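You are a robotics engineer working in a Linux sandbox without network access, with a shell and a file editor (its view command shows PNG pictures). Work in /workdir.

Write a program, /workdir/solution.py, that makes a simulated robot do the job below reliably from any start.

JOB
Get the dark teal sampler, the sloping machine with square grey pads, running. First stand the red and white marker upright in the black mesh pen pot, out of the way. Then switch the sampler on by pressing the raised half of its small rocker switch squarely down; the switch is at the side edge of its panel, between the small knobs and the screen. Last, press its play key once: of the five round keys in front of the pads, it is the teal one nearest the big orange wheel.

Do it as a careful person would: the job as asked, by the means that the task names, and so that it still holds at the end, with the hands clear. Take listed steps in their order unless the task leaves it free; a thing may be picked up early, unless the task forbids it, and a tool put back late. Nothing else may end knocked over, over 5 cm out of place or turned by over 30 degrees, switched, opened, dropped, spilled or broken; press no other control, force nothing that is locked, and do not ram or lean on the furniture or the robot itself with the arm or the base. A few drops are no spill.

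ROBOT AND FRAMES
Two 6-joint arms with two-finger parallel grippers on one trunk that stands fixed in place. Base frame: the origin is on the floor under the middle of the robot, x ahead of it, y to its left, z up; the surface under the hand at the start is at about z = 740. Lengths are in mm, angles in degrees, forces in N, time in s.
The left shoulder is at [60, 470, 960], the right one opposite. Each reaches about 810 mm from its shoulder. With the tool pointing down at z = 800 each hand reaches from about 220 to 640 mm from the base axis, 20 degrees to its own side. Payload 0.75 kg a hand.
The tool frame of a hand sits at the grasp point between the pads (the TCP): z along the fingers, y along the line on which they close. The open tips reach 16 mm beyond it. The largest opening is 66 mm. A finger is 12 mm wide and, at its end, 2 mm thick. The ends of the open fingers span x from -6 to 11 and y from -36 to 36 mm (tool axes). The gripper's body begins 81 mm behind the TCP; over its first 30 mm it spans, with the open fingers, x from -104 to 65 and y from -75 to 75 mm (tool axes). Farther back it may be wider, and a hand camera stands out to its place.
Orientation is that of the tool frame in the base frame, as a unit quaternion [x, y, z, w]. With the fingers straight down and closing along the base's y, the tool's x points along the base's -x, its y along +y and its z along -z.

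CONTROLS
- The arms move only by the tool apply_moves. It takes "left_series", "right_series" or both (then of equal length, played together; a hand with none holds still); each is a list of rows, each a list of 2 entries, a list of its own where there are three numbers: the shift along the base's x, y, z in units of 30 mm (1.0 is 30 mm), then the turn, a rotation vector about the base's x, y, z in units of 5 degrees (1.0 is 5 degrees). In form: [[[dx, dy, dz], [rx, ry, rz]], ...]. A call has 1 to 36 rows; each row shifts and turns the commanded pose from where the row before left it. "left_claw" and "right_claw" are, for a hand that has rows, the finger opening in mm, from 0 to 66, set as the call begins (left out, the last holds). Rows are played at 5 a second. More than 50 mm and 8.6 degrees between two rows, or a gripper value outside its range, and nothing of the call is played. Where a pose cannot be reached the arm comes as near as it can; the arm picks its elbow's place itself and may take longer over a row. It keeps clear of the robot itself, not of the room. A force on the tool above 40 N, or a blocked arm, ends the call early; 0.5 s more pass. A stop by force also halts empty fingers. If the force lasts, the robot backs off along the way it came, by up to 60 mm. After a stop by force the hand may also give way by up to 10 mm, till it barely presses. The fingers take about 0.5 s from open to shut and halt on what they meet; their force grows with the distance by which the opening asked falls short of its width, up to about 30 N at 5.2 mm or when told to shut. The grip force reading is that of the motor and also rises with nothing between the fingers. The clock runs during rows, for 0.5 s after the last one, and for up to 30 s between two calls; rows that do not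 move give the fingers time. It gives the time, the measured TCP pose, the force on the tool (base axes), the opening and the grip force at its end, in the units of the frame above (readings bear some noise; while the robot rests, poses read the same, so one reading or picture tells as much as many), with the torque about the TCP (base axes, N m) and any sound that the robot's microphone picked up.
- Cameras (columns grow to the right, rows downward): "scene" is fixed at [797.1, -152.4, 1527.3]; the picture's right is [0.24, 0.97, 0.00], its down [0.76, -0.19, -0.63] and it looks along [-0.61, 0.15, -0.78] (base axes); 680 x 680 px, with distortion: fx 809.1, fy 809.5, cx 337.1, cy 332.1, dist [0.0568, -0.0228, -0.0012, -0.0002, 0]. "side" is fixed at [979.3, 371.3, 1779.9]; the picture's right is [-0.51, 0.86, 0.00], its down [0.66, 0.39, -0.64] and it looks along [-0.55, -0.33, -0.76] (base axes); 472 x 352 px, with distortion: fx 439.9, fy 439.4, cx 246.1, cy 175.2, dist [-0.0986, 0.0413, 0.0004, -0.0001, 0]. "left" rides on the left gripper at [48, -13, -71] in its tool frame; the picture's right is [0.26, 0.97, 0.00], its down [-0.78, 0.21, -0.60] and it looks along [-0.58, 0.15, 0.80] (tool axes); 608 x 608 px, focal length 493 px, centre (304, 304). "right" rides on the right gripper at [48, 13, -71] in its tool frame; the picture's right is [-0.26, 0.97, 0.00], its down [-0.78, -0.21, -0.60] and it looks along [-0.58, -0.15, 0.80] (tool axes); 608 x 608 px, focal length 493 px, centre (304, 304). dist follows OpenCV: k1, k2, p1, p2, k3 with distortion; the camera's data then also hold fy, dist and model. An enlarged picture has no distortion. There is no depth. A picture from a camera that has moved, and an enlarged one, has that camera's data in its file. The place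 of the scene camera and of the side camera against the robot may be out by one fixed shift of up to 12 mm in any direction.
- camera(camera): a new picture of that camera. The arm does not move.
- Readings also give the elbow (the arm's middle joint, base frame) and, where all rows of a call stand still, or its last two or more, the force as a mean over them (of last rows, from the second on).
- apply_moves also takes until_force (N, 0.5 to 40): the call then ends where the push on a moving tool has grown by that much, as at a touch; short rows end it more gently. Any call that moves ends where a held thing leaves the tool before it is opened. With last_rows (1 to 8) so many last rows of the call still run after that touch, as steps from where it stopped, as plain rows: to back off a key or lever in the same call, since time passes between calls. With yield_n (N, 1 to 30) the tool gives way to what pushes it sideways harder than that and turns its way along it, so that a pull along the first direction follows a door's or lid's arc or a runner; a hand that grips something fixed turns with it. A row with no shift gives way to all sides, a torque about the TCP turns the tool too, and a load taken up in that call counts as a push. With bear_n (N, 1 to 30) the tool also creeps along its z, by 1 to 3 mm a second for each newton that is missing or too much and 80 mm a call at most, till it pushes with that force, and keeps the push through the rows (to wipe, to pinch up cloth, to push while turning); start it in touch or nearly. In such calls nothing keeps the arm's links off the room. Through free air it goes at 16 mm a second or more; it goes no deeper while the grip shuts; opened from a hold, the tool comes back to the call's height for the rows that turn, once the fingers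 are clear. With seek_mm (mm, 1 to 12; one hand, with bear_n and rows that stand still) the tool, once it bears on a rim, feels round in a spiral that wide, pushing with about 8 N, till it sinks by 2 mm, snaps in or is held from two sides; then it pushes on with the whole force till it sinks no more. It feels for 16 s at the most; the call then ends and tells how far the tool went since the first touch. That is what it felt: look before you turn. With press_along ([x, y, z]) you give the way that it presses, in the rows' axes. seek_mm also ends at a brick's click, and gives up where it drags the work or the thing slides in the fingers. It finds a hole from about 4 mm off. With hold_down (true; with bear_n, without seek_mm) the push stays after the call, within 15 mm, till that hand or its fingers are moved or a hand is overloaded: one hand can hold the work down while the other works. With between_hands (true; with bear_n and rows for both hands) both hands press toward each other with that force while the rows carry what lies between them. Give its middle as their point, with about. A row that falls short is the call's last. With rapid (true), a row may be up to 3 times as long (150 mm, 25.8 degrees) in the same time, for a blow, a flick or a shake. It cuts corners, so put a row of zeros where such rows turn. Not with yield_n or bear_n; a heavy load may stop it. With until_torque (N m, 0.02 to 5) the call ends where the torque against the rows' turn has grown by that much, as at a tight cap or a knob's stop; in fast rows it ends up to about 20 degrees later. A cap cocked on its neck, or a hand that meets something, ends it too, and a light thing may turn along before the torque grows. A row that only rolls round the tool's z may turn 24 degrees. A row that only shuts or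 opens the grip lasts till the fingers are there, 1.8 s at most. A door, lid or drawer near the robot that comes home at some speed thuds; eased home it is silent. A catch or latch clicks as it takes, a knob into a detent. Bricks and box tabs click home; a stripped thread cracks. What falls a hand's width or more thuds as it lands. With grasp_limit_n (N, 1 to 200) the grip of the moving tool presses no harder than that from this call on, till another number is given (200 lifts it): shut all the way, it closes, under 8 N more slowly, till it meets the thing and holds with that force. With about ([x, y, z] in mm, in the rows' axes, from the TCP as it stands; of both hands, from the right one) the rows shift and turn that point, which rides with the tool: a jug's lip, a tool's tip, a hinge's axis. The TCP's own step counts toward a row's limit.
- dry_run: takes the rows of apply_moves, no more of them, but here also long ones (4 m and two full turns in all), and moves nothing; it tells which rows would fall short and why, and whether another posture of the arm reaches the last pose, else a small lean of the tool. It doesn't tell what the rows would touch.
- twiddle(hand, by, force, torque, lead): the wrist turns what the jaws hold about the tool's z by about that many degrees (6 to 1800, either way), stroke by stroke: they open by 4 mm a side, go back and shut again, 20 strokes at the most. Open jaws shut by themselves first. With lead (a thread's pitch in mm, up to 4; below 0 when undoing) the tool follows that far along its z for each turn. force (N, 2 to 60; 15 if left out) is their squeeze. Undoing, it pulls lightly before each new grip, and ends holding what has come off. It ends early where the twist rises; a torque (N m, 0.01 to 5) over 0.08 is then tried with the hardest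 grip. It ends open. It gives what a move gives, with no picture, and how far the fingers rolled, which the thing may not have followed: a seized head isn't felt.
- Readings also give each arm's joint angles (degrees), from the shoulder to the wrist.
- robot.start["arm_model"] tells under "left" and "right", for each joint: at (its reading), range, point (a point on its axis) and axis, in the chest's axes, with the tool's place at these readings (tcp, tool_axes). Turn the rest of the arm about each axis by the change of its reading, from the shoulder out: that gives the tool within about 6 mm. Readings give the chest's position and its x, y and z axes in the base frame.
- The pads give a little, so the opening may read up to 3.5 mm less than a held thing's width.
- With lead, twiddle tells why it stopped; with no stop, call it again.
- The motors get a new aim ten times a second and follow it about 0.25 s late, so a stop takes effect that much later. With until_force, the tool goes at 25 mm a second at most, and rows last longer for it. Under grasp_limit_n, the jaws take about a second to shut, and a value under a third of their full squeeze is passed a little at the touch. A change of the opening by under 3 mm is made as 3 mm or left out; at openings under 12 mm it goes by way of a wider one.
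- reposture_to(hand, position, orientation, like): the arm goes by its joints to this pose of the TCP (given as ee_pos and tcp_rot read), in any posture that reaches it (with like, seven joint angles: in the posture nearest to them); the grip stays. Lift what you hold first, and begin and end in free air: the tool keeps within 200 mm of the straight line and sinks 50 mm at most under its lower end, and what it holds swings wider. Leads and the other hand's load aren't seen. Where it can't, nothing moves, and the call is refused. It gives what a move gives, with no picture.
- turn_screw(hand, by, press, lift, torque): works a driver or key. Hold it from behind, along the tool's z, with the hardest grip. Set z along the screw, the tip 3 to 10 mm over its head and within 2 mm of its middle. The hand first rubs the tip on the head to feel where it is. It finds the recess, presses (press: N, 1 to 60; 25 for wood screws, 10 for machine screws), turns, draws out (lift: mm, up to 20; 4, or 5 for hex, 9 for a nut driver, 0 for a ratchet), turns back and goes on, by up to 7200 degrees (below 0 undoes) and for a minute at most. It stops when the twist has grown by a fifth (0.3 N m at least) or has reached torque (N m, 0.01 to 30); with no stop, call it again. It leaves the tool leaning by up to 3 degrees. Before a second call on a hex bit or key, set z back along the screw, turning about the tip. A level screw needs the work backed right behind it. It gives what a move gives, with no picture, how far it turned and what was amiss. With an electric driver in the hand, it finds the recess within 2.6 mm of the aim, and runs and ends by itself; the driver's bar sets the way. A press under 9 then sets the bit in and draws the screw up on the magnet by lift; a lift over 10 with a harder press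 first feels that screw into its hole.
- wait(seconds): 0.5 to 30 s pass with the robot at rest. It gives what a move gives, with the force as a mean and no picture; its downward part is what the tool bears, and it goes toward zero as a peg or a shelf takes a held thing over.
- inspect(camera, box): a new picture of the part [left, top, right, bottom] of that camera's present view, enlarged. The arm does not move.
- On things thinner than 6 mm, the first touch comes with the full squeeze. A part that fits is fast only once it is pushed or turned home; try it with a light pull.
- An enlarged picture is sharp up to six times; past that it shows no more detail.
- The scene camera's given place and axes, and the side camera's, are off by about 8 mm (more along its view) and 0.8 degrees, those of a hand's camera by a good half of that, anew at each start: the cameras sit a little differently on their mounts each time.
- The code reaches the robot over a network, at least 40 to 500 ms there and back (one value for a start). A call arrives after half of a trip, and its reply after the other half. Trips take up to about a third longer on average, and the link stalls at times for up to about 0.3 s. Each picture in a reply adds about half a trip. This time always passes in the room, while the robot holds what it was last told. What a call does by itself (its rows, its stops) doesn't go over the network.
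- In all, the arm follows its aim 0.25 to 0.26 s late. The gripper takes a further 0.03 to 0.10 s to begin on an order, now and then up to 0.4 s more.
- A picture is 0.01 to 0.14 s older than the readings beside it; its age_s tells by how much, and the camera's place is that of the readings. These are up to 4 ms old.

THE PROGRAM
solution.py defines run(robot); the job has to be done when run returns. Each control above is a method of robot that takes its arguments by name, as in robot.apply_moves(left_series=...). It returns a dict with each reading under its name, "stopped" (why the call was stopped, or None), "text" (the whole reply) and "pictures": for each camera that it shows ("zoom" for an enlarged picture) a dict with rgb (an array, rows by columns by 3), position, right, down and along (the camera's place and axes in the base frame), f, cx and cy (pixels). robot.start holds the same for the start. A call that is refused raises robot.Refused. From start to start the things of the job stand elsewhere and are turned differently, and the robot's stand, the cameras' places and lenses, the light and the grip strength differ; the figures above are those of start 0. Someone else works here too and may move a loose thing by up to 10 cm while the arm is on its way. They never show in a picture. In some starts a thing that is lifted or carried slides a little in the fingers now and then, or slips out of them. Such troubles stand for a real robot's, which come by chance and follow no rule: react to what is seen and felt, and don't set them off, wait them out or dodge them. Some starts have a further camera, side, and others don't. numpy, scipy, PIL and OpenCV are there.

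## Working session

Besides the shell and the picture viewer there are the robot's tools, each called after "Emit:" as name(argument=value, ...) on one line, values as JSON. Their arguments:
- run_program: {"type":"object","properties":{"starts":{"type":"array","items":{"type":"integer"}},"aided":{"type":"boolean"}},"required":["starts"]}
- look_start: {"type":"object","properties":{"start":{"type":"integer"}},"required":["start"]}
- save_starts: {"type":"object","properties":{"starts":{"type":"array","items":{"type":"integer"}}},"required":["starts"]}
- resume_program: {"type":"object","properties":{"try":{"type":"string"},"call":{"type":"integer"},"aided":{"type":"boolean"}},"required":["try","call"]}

Start 0 reads:
clock: 0.0
left_ee_pos: [330.5, 127.1, 1044.5]
left_tcp_rot: [0.001, 1.0, 0.006, -0.005]
left_force: [-1.5, -0.2, 0.4]
left_moment: [0.03, 0.05, 0.03]
left_opening: 66.0
left_grip_force: 0.1
left_joint angles: [51.7, 15.9, 0.0, 71.8, 0.0, 93.1, 51.6]
left_elbow: [146.0, 359.9, 1232.0]
right_ee_pos: [335.6, -112.2, 1044.7]
right_tcp_rot: [-0.001, 1.0, -0.006, -0.004]
right_force: [-0.7, 0.3, 0.2]
right_moment: [0.03, 0.02, -0.02]
right_opening: 66.0
right_grip_force: 0.2
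right_joint angles: [52.4, 19.3, 0.0, 66.7, 0.0, 94.8, 52.2]
right_elbow: [155.1, -346.9, 1224.1]
chest position: [0.0, 0.1, 959.9]
chest axes: [[1.0, 0.0, 0.0], [0.0, 1.0, 0.0], [0.0, 0.0, 1.0]]
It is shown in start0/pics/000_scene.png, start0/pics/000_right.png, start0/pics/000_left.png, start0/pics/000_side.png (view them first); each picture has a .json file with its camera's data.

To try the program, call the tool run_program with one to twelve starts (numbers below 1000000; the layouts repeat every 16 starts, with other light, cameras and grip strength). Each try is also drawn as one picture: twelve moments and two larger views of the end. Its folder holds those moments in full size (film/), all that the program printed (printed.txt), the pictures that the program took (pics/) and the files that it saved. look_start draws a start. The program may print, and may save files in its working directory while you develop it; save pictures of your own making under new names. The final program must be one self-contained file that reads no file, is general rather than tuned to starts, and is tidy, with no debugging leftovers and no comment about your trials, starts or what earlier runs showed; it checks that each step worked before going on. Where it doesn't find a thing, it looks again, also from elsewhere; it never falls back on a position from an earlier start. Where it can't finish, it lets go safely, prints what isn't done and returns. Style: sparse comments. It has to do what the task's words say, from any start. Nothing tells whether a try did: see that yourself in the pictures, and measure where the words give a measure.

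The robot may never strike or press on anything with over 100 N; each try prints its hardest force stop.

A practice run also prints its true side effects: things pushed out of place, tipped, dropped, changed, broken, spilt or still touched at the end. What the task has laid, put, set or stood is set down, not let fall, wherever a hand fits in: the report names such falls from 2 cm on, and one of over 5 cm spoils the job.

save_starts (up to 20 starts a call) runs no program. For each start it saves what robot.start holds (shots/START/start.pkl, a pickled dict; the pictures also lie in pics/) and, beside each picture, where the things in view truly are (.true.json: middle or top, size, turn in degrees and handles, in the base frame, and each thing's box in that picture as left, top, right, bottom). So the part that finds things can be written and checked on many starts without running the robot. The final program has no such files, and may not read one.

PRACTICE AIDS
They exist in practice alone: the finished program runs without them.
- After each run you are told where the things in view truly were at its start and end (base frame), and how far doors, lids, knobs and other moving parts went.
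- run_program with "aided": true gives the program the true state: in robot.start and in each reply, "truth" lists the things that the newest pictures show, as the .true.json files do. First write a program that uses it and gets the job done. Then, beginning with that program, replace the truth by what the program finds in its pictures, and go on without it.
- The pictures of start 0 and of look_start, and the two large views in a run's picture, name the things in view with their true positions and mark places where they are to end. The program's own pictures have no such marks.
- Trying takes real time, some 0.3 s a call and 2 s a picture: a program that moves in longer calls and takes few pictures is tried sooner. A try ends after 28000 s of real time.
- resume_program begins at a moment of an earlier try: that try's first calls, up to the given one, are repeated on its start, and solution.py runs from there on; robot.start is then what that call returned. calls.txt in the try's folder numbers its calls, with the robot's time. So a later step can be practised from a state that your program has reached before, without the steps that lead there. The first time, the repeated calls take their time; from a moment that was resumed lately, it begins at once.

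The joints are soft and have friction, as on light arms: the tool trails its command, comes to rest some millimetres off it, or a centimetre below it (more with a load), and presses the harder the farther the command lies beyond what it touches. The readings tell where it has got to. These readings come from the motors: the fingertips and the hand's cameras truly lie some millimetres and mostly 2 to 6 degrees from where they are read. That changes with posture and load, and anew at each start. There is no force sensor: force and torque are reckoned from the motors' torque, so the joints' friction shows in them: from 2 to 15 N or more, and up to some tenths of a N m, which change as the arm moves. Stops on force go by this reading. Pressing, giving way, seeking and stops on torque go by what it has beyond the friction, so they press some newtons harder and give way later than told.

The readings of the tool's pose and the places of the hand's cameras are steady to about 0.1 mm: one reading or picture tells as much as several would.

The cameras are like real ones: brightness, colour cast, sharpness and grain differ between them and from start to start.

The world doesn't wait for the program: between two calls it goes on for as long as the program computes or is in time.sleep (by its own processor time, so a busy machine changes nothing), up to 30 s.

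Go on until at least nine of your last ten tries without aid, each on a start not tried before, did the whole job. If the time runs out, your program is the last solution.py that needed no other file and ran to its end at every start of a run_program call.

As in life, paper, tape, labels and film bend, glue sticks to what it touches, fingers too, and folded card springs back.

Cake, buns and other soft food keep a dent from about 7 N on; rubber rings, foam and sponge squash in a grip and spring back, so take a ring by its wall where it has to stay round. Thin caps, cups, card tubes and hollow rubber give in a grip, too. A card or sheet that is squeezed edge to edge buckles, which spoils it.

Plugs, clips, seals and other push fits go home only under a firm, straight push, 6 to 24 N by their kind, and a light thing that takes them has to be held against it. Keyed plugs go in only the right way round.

```bash
cd /workdir; ls -laR . | head -50; cat start0/pics/*.json; nproc; free -g; python3 -V; python3 -c "import cv2, numpy, scipy; print(cv2.__version__, numpy.__version__, scipy.__version__)"; pip list 2>/dev/null
```

```text
.:
total 16
drwxr-xr-x  4 agent agent 4096 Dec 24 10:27 .
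drwxr-xr-x 22 root  root  4096 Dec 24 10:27 ..
drwxr-xr-x  2 agent agent 4096 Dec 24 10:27 pics
drwxr-xr-x  3 agent agent 4096 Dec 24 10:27 start0

./pics:
total 8
drwxr-xr-x 2 agent agent 4096 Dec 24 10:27 .
drwxr-xr-x 4 agent agent 4096 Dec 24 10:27 ..

./start0:
total 12
drwxr-xr-x 3 agent agent 4096 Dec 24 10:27 .
drwxr-xr-x 4 agent agent 4096 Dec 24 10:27 ..
drwxr-xr-x 2 agent agent 4096 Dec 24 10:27 pics

./start0/pics:
total 1820
drwxr-xr-x 2 agent agent   4096 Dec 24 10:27 .
drwxr-xr-x 3 agent agent   4096 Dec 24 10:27 ..
-rw-r--r-- 1 agent agent    193 Jan  1  1970 000_left.json
-rw-r--r-- 1 agent agent 416986 Jan  1  1970 000_left.png
-rw-r--r-- 1 agent agent    197 Jan  1  1970 000_right.json
-rw-r--r-- 1 agent agent 545189 Jan  1  1970 000_right.png
-rw-r--r-- 1 agent agent    276 Jan  1  1970 000_scene.json
-rw-r--r-- 1 agent agent 651080 Jan  1  1970 000_scene.png
-rw-r--r-- 1 agent agent    275 Jan  1  1970 000_side.json
-rw-r--r-- 1 agent agent 220595 Jan  1  1970 000_side.png
{"position": [282.8, 113.7, 1115.5], "right": [-0.2544, 0.967, 0.0142], "down": [0.7815, 0.197, 0.592], "along": [0.5696, 0.1617, -0.8059], "f": 492.6, "cx": 304.0, "cy": 304.0, "age_s": 0.042}{"position": [288.5, -98.9, 1116.4], "right": [0.2537, 0.9672, -0.0132], "down": [0.7817, -0.1969, 0.5918], "along": [0.5697, -0.1604, -0.806], "f": 492.6, "cx": 304.0, "cy": 304.0, "age_s": 0.036}{"position": [797.1, -152.4, 1527.3], "right": [0.2384, 0.9712, 0.0], "down": [0.7552, -0.1854, -0.6288], "along": [-0.6107, 0.1499, -0.7776], "f": 809.1, "cx": 337.1, "cy": 332.1, "fy": 809.5, "dist": [0.0568, -0.0228, -0.0012, -0.0002, 0], "model": "radial", "age_s": 0.025}{"position": [979.3, 371.3, 1779.9], "right": [-0.5083, 0.8612, 0.0], "down": [0.6586, 0.3888, -0.6443], "along": [-0.5548, -0.3275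, -0.7648], "f": 439.9, "cx": 246.1, "cy": 175.2, "fy": 439.4, "dist": [-0.0986, 0.0413, 0.0004, -0.0001, 0], "model": "radial", "age_s": 0.033}2
               total        used        free      shared  buff/cache   available
Mem:               3           0           3           0           0           3
Swap:              0           0           0
Python 3.13.15
4.12.0 2.3.5 1.16.1
```

View /workdir/start0/pics/000_scene.png

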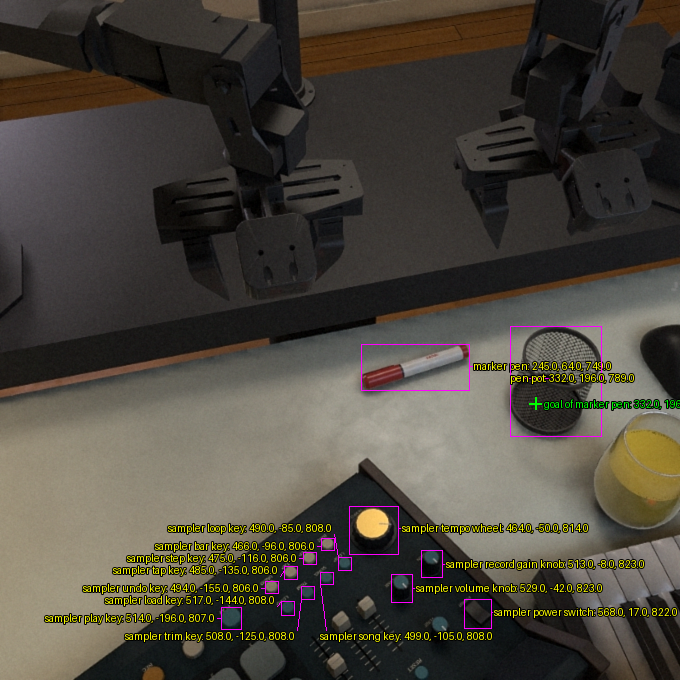

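View /workdir/start0/pics/000_right.png

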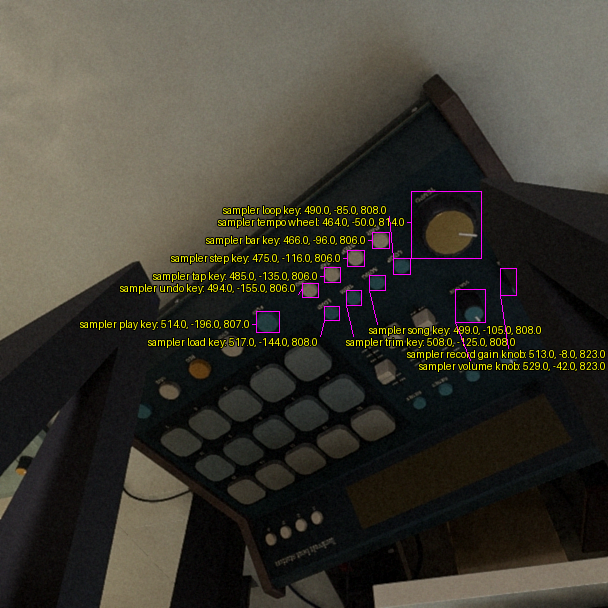

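View /workdir/start0/pics/000_left.png

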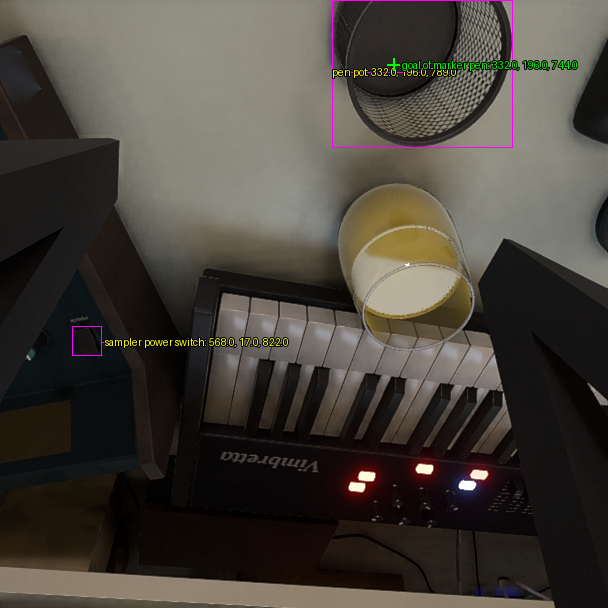

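View /workdir/start0/pics/000_side.png

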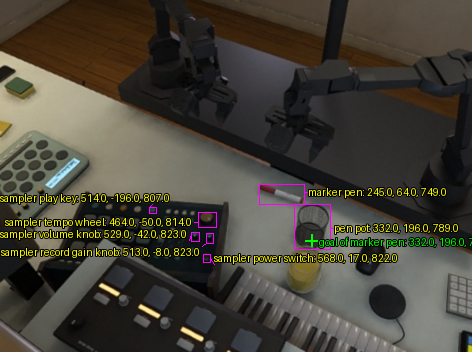

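Emit:
save_starts(starts=[0,1,2,3,4,5,6,7,8,9,10,11,12,13,14,15])

```text
shots/0: start.pkl, pics/000_scene.true.json, pics/000_right.true.json, pics/000_left.true.json, pics/000_side.true.json
shots/1: start.pkl, pics/000_scene.true.json, pics/000_right.true.json, pics/000_left.true.json, pics/000_side.true.json
shots/2: start.pkl, pics/000_scene.true.json, pics/000_right.true.json, pics/000_left.true.json, pics/000_side.true.json
shots/3: start.pkl, pics/000_scene.true.json, pics/000_right.true.json, pics/000_left.true.json, pics/000_side.true.json
shots/4: start.pkl, pics/000_scene.true.json, pics/000_right.true.json, pics/000_left.true.json, pics/000_side.true.json
shots/5: start.pkl, pics/000_scene.true.json, pics/000_right.true.json, pics/000_left.true.json, pics/000_side.true.json
shots/6: start.pkl, pics/000_scene.true.json, pics/000_right.true.json, pics/000_left.true.json, pics/000_side.true.json
shots/7: start.pkl, pics/000_scene.true.json, pics/000_right.true.json, pics/000_left.true.json, pics/000_side.true.json
shots/8: start.pkl, pics/000_scene.true.json, pics/000_right.true.json, pics/000_left.true.json, pics/000_side.true.json
shots/9: start.pkl, pics/000_scene.true.json, pics/000_right.true.json, pics/000_left.true.json, pics/000_side.true.json
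shots/10: start.pkl, pics/000_scene.true.json, pics/000_right.true.json, pics/000_left.true.json, pics/000_side.true.json
shots/11: start.pkl, pics/000_scene.true.json, pics/000_right.true.json, pics/000_left.true.json, pics/000_side.true.json
shots/12: start.pkl, pics/000_scene.true.json, pics/000_right.true.json, pics/000_left.true.json, pics/000_side.true.json
shots/13: start.pkl, pics/000_scene.true.json, pics/000_right.true.json, pics/000_left.true.json, pics/000_side.true.json
shots/14: start.pkl, pics/000_scene.true.json, pics/000_right.true.json, pics/000_left.true.json, pics/000_side.true.json
shots/15: start.pkl, pics/000_scene.true.json, pics/000_right.true.json, pics/000_left.true.json, pics/000_side.true.json
```

```bash
cd /workdir; ls -R shots/0; cat shots/0/pics/000_scene.true.json; echo; python3 -c "
import pickle,pprint
d=pickle.load(open('shots/0/start.pkl','rb'))
for k,v in d.items():
    if k=='pictures':
        for c,p in v.items():
            print(c,{a:(b.shape if a=='rgb' else b) for a,b in p.items()})
    else: print(k,':',pprint.pformat(v,width=200))
"
```

```text
shots/0:
pics
start.pkl

shots/0/pics:
000_left.json
000_left.png
000_left.true.json
000_right.json
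000_right.png
000_right.true.json
000_scene.json
000_scene.png
000_scene.true.json
000_side.json
000_side.png
000_side.true.json
{"time_s": 0.0, "things": [{"name": "marker pen", "centre": [245.0, 64.0, 749.0], "size": [135.0, 20.0, 18.0], "yaw": -83.0, "tilt": 0, "foot_top_z": [740.0, 758.0], "box": [361, 344, 469, 390]}, {"name": "pen pot", "top": [332.0, 196.0, 744.0], "size": [55.0, 55.0], "yaw": 130.0}, {"name": "sampler power switch", "centre": [568.0, 17.0, 822.0], "handles": [[567.0, 16.0, 825.0]], "moves": "turns", "axis": [-0.42, 0.91, 0.0], "pivot": [568.0, 17.0, 820.0], "now": -12.0, "shut_open": [-12.0, 12.0], "box": [464, 599, 491, 628]}, {"name": "sampler play key", "centre": [514.0, -196.0, 807.0], "handles": [[514.0, -196.0, 809.0]], "moves": "slides", "axis": [0.09, 0.04, -1.0], "now": -0.0, "shut_open": [0.0, 2.0], "box": [221, 607, 241, 629]}, {"name": "sampler tempo wheel", "centre": [464.0, -50.0, 814.0], "handles": [[464.0, -50.0, 816.0]], "moves": "turns", "axis": [0.09, 0.04, -1.0], "pivot": [465.0, -50.0, 806.0], "now": 90.0, "shut_open": [0.0, 270.0], "box": [349, 506, 398, 554]}, {"name": "pen pot", "centre": [332.0, 196.0, 789.0], "size": [80.0, 80.0, 98.0], "yaw": 130.0, "tilt": 0, "foot_top_z": [740.0, 838.0], "box": [510, 326, 601, 436]}, {"name": "sampler bar key", "centre": [466.0, -96.0, 806.0], "handles": [[466.0, -96.0, 807.0]], "moves": "slides", "axis": [0.09, 0.04, -1.0], "now": -0.0, "shut_open": [0.0, 2.0], "box": [321, 538, 334, 550]}, {"name": "sampler step key", "centre": [475.0, -116.0, 806.0], "handles": [[475.0, -116.0, 807.0]], "moves": "slides", "axis": [0.09, 0.04, -1.0], "now": -0.0, "shut_open": [0.0, 2.0], "box": [303, 552, 316, 564]}, {"name": "sampler tap key", "centre": [485.0, -135.0, 806.0], "handles": [[484.0, -136.0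, 807.0]], "moves": "slides", "axis": [0.09, 0.04, -1.0], "now": -0.0, "shut_open": [0.0, 2.0], "box": [284, 566, 297, 579]}, {"name": "sampler loop key", "centre": [490.0, -85.0, 808.0], "handles": [[489.0, -85.0, 810.0]], "moves": "slides", "axis": [0.09, 0.04, -1.0], "now": -0.0, "shut_open": [0.0, 2.0], "box": [338, 557, 351, 570]}, {"name": "sampler song key", "centre": [499.0, -105.0, 808.0], "handles": [[499.0, -105.0, 810.0]], "moves": "slides", "axis": [0.09, 0.04, -1.0], "now": -0.0, "shut_open": [0.0, 2.0], "box": [320, 572, 333, 584]}, {"name": "sampler undo key", "centre": [494.0, -155.0, 806.0], "handles": [[494.0, -155.0, 807.0]], "moves": "slides", "axis": [0.09, 0.04, -1.0], "now": -0.0, "shut_open": [0.0, 2.0], "box": [265, 581, 278, 593]}, {"name": "sampler trim key", "centre": [508.0, -125.0, 808.0], "handles": [[508.0, -125.0, 810.0]], "moves": "slides", "axis": [0.09, 0.04, -1.0], "now": -0.0, "shut_open": [0.0, 2.0], "box": [301, 586, 314, 599]}, {"name": "sampler load key", "centre": [517.0, -144.0, 808.0], "handles": [[517.0, -145.0, 810.0]], "moves": "slides", "axis": [0.09, 0.04, -1.0], "now": -0.0, "shut_open": [0.0, 2.0], "box": [281, 601, 294, 615]}, {"name": "sampler record gain knob", "centre": [513.0, -8.0, 823.0], "handles": [[513.0, -8.0, 824.0]], "moves": "turns", "axis": [0.09, 0.04, -1.0], "pivot": [514.0, -8.0, 812.0], "now": 135.0, "shut_open": [0.0, 270.0], "box": [421, 550, 442, 577]}, {"name": "sampler volume knob", "centre": [529.0, -42.0, 823.0], "handles": [[529.0, -42.0, 824.0]], "moves": "turns", "axis": [0.09, 0.04, -1.0], "pivot": [530.0, -42.0, 812.0], "now": 135.0, "shut_open": [0.0, 270.0], "box": [391, 574, 412, 602]}]}
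stopped : None
text : ('clock: 0.0\n'
 'left_ee_pos: [330.5, 127.1, 1044.5]\n'
 'left_tcp_rot: [0.001, 1.0, 0.006, -0.005]\n'
 'left_force: [-1.5, -0.2, 0.4]\n'
 'left_moment: [0.03, 0.05, 0.03]\n'
 'left_opening: 66.0\n'
 'left_grip_force: 0.1\n'
 'left_joint angles: [51.7, 15.9, 0.0, 71.8, 0.0, 93.1, 51.6]\n'
 'left_elbow: [146.0, 359.9, 1232.0]\n'
 'right_ee_pos: [335.6, -112.2, 1044.7]\n'
 'right_tcp_rot: [-0.001, 1.0, -0.006, -0.004]\n'
 'right_force: [-0.7, 0.3, 0.2]\n'
 'right_moment: [0.03, 0.02, -0.02]\n'
 'right_opening: 66.0\n'
 'right_grip_force: 0.2\n'
 'right_joint angles: [52.4, 19.3, 0.0, 66.7, 0.0, 94.8, 52.2]\n'
 'right_elbow: [155.1, -346.9, 1224.1]\n'
 'chest position: [0.0, 0.1, 959.9]\n'
 'chest axes: [[1.0, 0.0, 0.0], [0.0, 1.0, 0.0], [0.0, 0.0, 1.0]]')
clock : 0.0
left_ee_pos : [330.5, 127.1, 1044.5]
left_tcp_rot : [0.001, 1.0, 0.006, -0.005]
left_force : [-1.5, -0.2, 0.4]
left_moment : [0.03, 0.05, 0.03]
left_opening : 66.0
left_grip_force : 0.1
left_joint angles : [51.7, 15.9, 0.0, 71.8, 0.0, 93.1, 51.6]
left_elbow : [146.0, 359.9, 1232.0]
right_ee_pos : [335.6, -112.2, 1044.7]
right_tcp_rot : [-0.001, 1.0, -0.006, -0.004]
right_force : [-0.7, 0.3, 0.2]
right_moment : [0.03, 0.02, -0.02]
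right_opening : 66.0
right_grip_force : 0.2
right_joint angles : [52.4, 19.3, 0.0, 66.7, 0.0, 94.8, 52.2]
right_elbow : [155.1, -346.9, 1224.1]
chest position : [0.0, 0.1, 959.9]
chest axes : [[1.0, 0.0, 0.0], [0.0, 1.0, 0.0], [0.0, 0.0, 1.0]]
scene {'position': array([ 797.1, -152.4, 1527.3]), 'right': array([0.2384, 0.9712, 0.    ]), 'down': array([ 0.7552, -0.1854, -0.6288]), 'along': array([-0.6107,  0.1499, -0.7776]), 'f': 809.1, 'cx': 337.1, 'cy': 332.1, 'fy': 809.5, 'dist': array([ 0.0568, -0.0228, -0.0012, -0.0002,  0.    ]), 'model': 'radial', 'age_s': 0.025, 'rgb': (680, 680, 3)}
right {'position': array([ 288.5,  -98.9, 1116.4]), 'right': array([ 0.2537,  0.9672, -0.0132]), 'down': array([ 0.7817, -0.1969,  0.5918]), 'along': array([ 0.5697, -0.1604, -0.806 ]), 'f': 492.6, 'cx': 304.0, 'cy': 304.0, 'age_s': 0.036, 'rgb': (608, 608, 3)}
left {'position': array([ 282.8,  113.7, 1115.5]), 'right': array([-0.2544,  0.967 ,  0.0142]), 'down': array([0.7815, 0.197 , 0.592 ]), 'along': array([ 0.5696,  0.1617, -0.8059]), 'f': 492.6, 'cx': 304.0, 'cy': 304.0, 'age_s': 0.042, 'rgb': (608, 608, 3)}
side {'position': array([ 979.3,  371.3, 1779.9]), 'right': array([-0.5083,  0.8612,  0.    ]), 'down': array([ 0.6586,  0.3888, -0.6443]), 'along': array([-0.5548, -0.3275, -0.7648]), 'f': 439.9, 'cx': 246.1, 'cy': 175.2, 'fy': 439.4, 'dist': array([-0.0986,  0.0413,  0.0004, -0.0001,  0.    ]), 'model': 'radial', 'age_s': 0.033, 'rgb': (352, 472, 3)}
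arm_model : {'left': {'at': [51.73, 15.94, 0.0, 71.75, -0.01, 93.13, 51.63],
          'axis': [[0.0, 0.0, -1.0], [0.7851, 0.6193, 0.0], [0.0, 0.0, 0.0], [0.7851, 0.6193, 0.0], [-0.6188, 0.7845, -0.0402], [0.7851, 0.6193, 0.0001], [0.0088, -0.0114, 0.9999]],
          'point': [[60.0, 470.0, -48.1], [60.0, 470.0, 0.0], [60.0, 470.0, 0.0], [146.5, 360.4, 272.1], [270.3, 203.5, 280.2], [332.1, 125.0, 284.2], [331.2, 126.2, 179.5]],
          'range': [[-175.0, 175.0], [-104.0, 70.0], [0.0, 0.0], [2.0, 178.0], [-175.0, 175.0], [-105.0, 126.0], [-175.0, 175.0]],
          'slides': [False, False, False, False, False, False, False],
          'tcp': [330.5, 127.3, 84.5],
          'tool_axes': [[-1.0, 0.001, 0.008], [0.0011, 0.9999, 0.0114], [-0.008, 0.0114, -0.9999]]},
 'right': {'at': [52.4, 19.28, 0.0, 66.74, -0.01, 94.82, 52.21],
           'axis': [[0.0, 0.0, 1.0], [-0.7923, 0.6101, 0.0], [0.0, 0.0, 0.0], [-0.7923, 0.6101, 0.0], [0.6086, 0.7904, 0.0694], [-0.7923, 0.6101, -0.0002], [-0.0087, -0.0118, -0.9999]],
           'point': [[60.0, -470.0, -48.0], [60.0, -470.0, 0.0], [60.0, -470.0, 0.0], [154.7, -347.0, 263.5], [276.5, -188.9, 277.4], [337.3, -109.9, 284.3], [336.4, -111.1, 179.6]],
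           'range': [[-175.0, 175.0], [-104.0, 70.0], [0.0, 0.0], [2.0, 178.0], [-175.0, 175.0], [-105.0, 126.0], [-175.0, 175.0]],
           'slides': [False, False, False, False, False, False, False],
           'tcp': [335.7, -112.2, 84.6],
           'tool_axes': [[-1.0, -0.0025, 0.008], [-0.0026, 0.9999, -0.0117], [-0.0079, -0.0117, -0.9999]]}}
```

```bash
cd /workdir; mkdir -p dev view; cat > dev/montage.py <<'E'
import pickle,sys,cv2,numpy as np
def mont(ims,cols,size=None):
    if size: ims=[cv2.resize(i,size,interpolation=cv2.INTER_AREA) for i in ims]
    h=max(i.shape[0] for i in ims);w=max(i.shape[1] for i in ims)
    rows=(len(ims)+cols-1)//cols
    out=np.zeros((rows*h,cols*w,3),np.uint8)
    for k,i in enumerate(ims):
        out[(k//cols)*h:(k//cols)*h+i.shape[0],(k%cols)*w:(k%cols)*w+i.shape[1]]=i
    return out
if __name__=='__main__':
    for cam in ['scene','left','right','side']:
        for g in range(2):
            ims=[]
            for s in range(g*8,g*8+8):
                d=pickle.load(open(f'shots/{s}/start.pkl','rb'))
                if cam not in d['pictures']: print(s,'no',cam); continue
                im=np.ascontiguousarray(d['pictures'][cam]['rgb'][:,:,::-1])
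                print(s,cam,im.shape,d['pictures'][cam]['position'],d['pictures'][cam]['along'],d['pictures'][cam]['f'])
                cv2.putText(im,str(s),(10,40),0,1.2,(0,255,0),2)
                ims.append(im)
            cv2.imwrite(f'view/m_{cam}_{g}.png',mont(ims,4,(500,500)))
E
python3 dev/montage.py
```

```text
0 scene (680, 680, 3) [ 797.1 -152.4 1527.3] [-0.6107  0.1499 -0.7776] 809.1
1 scene (680, 680, 3) [ 675.7  397.3 1591.7] [-0.417  -0.4422 -0.7941] 583.3
2 scene (680, 680, 3) [ 750.1  -79.9 1592.6] [-0.5424  0.0757 -0.8367] 796.4
3 scene (680, 680, 3) [-189.8 -685.7 1743.7] [ 0.4414  0.617  -0.6515] 865.6
4 scene (680, 680, 3) [-531.5 -236.4 1936.8] [ 0.6813  0.0471 -0.7305] 917.7
5 scene (680, 680, 3) [ 726.9 -305.9 1562.3] [-0.4426  0.3633 -0.8199] 740.0
6 scene (680, 680, 3) [ 740.4  417.7 1481.7] [-0.5356 -0.4864 -0.6903] 615.2
7 scene (680, 680, 3) [ 644.7 -395.4 1604.8] [-0.3372  0.464  -0.8191] 638.0
8 scene (680, 680, 3) [ 626.4 -333.6 1578.6] [-0.3741  0.4224 -0.8256] 702.6
9 scene (680, 680, 3) [ -64.3  292.3 1600.5] [ 0.4985 -0.3153 -0.8075] 661.0
10 scene (680, 680, 3) [ 820.6  235.7 1513.8] [-0.594  -0.3215 -0.7375] 617.1
11 scene (680, 680, 3) [ 270.5 -586.6 1436.4] [ 0.2564  0.7548 -0.6038] 917.7
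12 scene (680, 680, 3) [ 734.5 -233.2 1562.5] [-0.4812  0.3306 -0.8119] 695.2
13 scene (680, 680, 3) [ 830.9 -188.4 1545.3] [-0.5684  0.1722 -0.8045] 821.7
14 scene (680, 680, 3) [ 570.3 -377.5 1603.4] [-0.2808  0.4375 -0.8542] 706.6
15 scene (680, 680, 3) [ 824.8  -43.6 1580.3] [-0.5427 -0.0455 -0.8387] 841.7
0 left (608, 608, 3) [ 282.8  113.7 1115.5] [ 0.5696  0.1617 -0.8059] 492.6
1 left (608, 608, 3) [ 221.4   96.3 1174.9] [ 0.5725  0.1616 -0.8039] 492.6
2 left (608, 608, 3) [ 254.6  171.7 1175.9] [ 0.5699  0.1576 -0.8064] 492.6
3 left (608, 608, 3) [ 288.7   97.7 1115.6] [ 0.5702  0.1583 -0.8062] 492.6
4 left (608, 608, 3) [ 348.9  456.6 1176.5] [ 0.569   0.154  -0.8078] 492.6
5 left (608, 608, 3) [ 261.3  159.4 1142.7] [ 0.5704  0.1586 -0.8059] 492.6
6 left (608, 608, 3) [ 280.   120.4 1115.8] [ 0.5703  0.1601 -0.8057] 492.6
7 left (608, 608, 3) [ 224.4   89.7 1146. ] [ 0.5729  0.1596 -0.804 ] 492.6
8 left (608, 608, 3) [ 281.7  117.1 1116.5] [ 0.5707  0.1592 -0.8055] 492.6
9 left (608, 608, 3) [ 294.9  226.4 1117.3] [ 0.5702  0.157  -0.8063] 492.6
10 left (608, 608, 3) [ 282.   117.3 1115.9] [ 0.572   0.1602 -0.8044] 492.6
11 left (608, 608, 3) [ 216.4  106.5 1160.4] [ 0.5713  0.1615 -0.8047] 492.6
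12 left (608, 608, 3) [ 299.5  219.9 1117.2] [ 0.5699  0.1588 -0.8061] 492.6
13 left (608, 608, 3) [ 278.7  123.2 1116. ] [ 0.5721  0.1596 -0.8046] 492.6
14 left (608, 608, 3) [ 288.5  100.3 1116.4] [ 0.573   0.1594 -0.8039] 492.6
15 left (608, 608, 3) [ 273.   138.3 1116.4] [ 0.572   0.1602 -0.8044] 492.6
0 right (608, 608, 3) [ 288.5  -98.9 1116.4] [ 0.5697 -0.1604 -0.806 ] 492.6
1 right (608, 608, 3) [ 218.7 -100.6 1145.2] [ 0.5732 -0.1607 -0.8035] 492.6
2 right (608, 608, 3) [ 234.1  -57.2 1168.6] [ 0.5711 -0.161  -0.8049] 492.6
3 right (608, 608, 3) [ 281.  -119.5 1116.2] [ 0.571  -0.1632 -0.8046] 492.6
4 right (608, 608, 3) [ 319.8 -435.4 1181.1] [ 0.5707 -0.1544 -0.8065] 492.6
5 right (608, 608, 3) [ 293.4  -82.5 1116.2] [ 0.5715 -0.1603 -0.8048] 492.6
6 right (608, 608, 3) [ 228.7  -75.6 1153. ] [ 0.5715 -0.1614 -0.8046] 492.6
7 right (608, 608, 3) [ 266.8 -149.3 1117.6] [ 0.573  -0.1598 -0.8039] 492.6
8 right (608, 608, 3) [ 274.  -135.4 1117.3] [ 0.5711 -0.1579 -0.8056] 492.6
9 right (608, 608, 3) [ 288.4  -99.7 1116.9] [ 0.5718 -0.1596 -0.8047] 492.6
10 right (608, 608, 3) [ 279.1 -122.9 1117.3] [ 0.5729 -0.161  -0.8036] 492.6
11 right (608, 608, 3) [ 232.9  -58.3 1146.3] [ 0.5722 -0.1607 -0.8042] 492.6
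12 right (608, 608, 3) [ 287.8 -101.3 1116.7] [ 0.5703 -0.1599 -0.8057] 492.6
13 right (608, 608, 3) [ 256.5 -169.8 1171.5] [ 0.573  -0.1593 -0.804 ] 492.6
14 right (608, 608, 3) [ 309.7 -206.3 1115.9] [ 0.5718 -0.1588 -0.8048] 492.6
15 right (608, 608, 3) [ 257.4 -167.4 1197.8] [ 0.5728 -0.1604 -0.8038] 492.6
0 side (352, 472, 3) [ 979.3  371.3 1779.9] [-0.5548 -0.3275 -0.7648] 439.9
1 side (352, 472, 3) [ 784.9 -429.  1424.3] [-0.514   0.5382 -0.6679] 355.4
2 side (352, 472, 3) [-154.7 -593.2 1774.7] [ 0.4368  0.5804 -0.6873] 439.9
3 side (352, 472, 3) [ 788.9  309.9 1504.7] [-0.5706 -0.4014 -0.7165] 398.6
4 side (352, 472, 3) [ 996.3 -174.5 1679.5] [-0.6371  0.1619 -0.7536] 337.9
5 side (352, 472, 3) [-152.9 -547.8 1828.6] [ 0.468   0.5251 -0.7108] 439.9
6 side (352, 472, 3) [ 717.7 -199.4 1584.5] [-0.5356  0.2049 -0.8192] 344.2
7 side (352, 472, 3) [ -68.7 -639.6 1872.9] [ 0.331   0.5697 -0.7522] 439.9
8 side (352, 472, 3) [ 637.8  381.1 1579.1] [-0.4028 -0.4351 -0.8052] 401.7
9 side (352, 472, 3) [ 690.8 -214.6 1599.4] [-0.418   0.3048 -0.8558] 348.5
10 side (352, 472, 3) [ 552.6 -632.7 1381.1] [-0.2487  0.7501 -0.6127] 386.8
11 side (352, 472, 3) [ 846.   426.7 1435.5] [-0.5774 -0.5003 -0.6452] 428.7
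12 side (352, 472, 3) [ 615.9  461.  1562.6] [-0.2786 -0.5221 -0.8061] 439.9
13 side (352, 472, 3) [ 414.8 -702.8 1329.4] [-0.0413  0.8583 -0.5115] 393.9
14 side (352, 472, 3) [ 927.9  144.2 1889.8] [-0.5045 -0.1928 -0.8416] 439.9
15 side (352, 472, 3) [ 963.4 -695.  2193.7] [-0.3849  0.4292 -0.8171] 439.9
```

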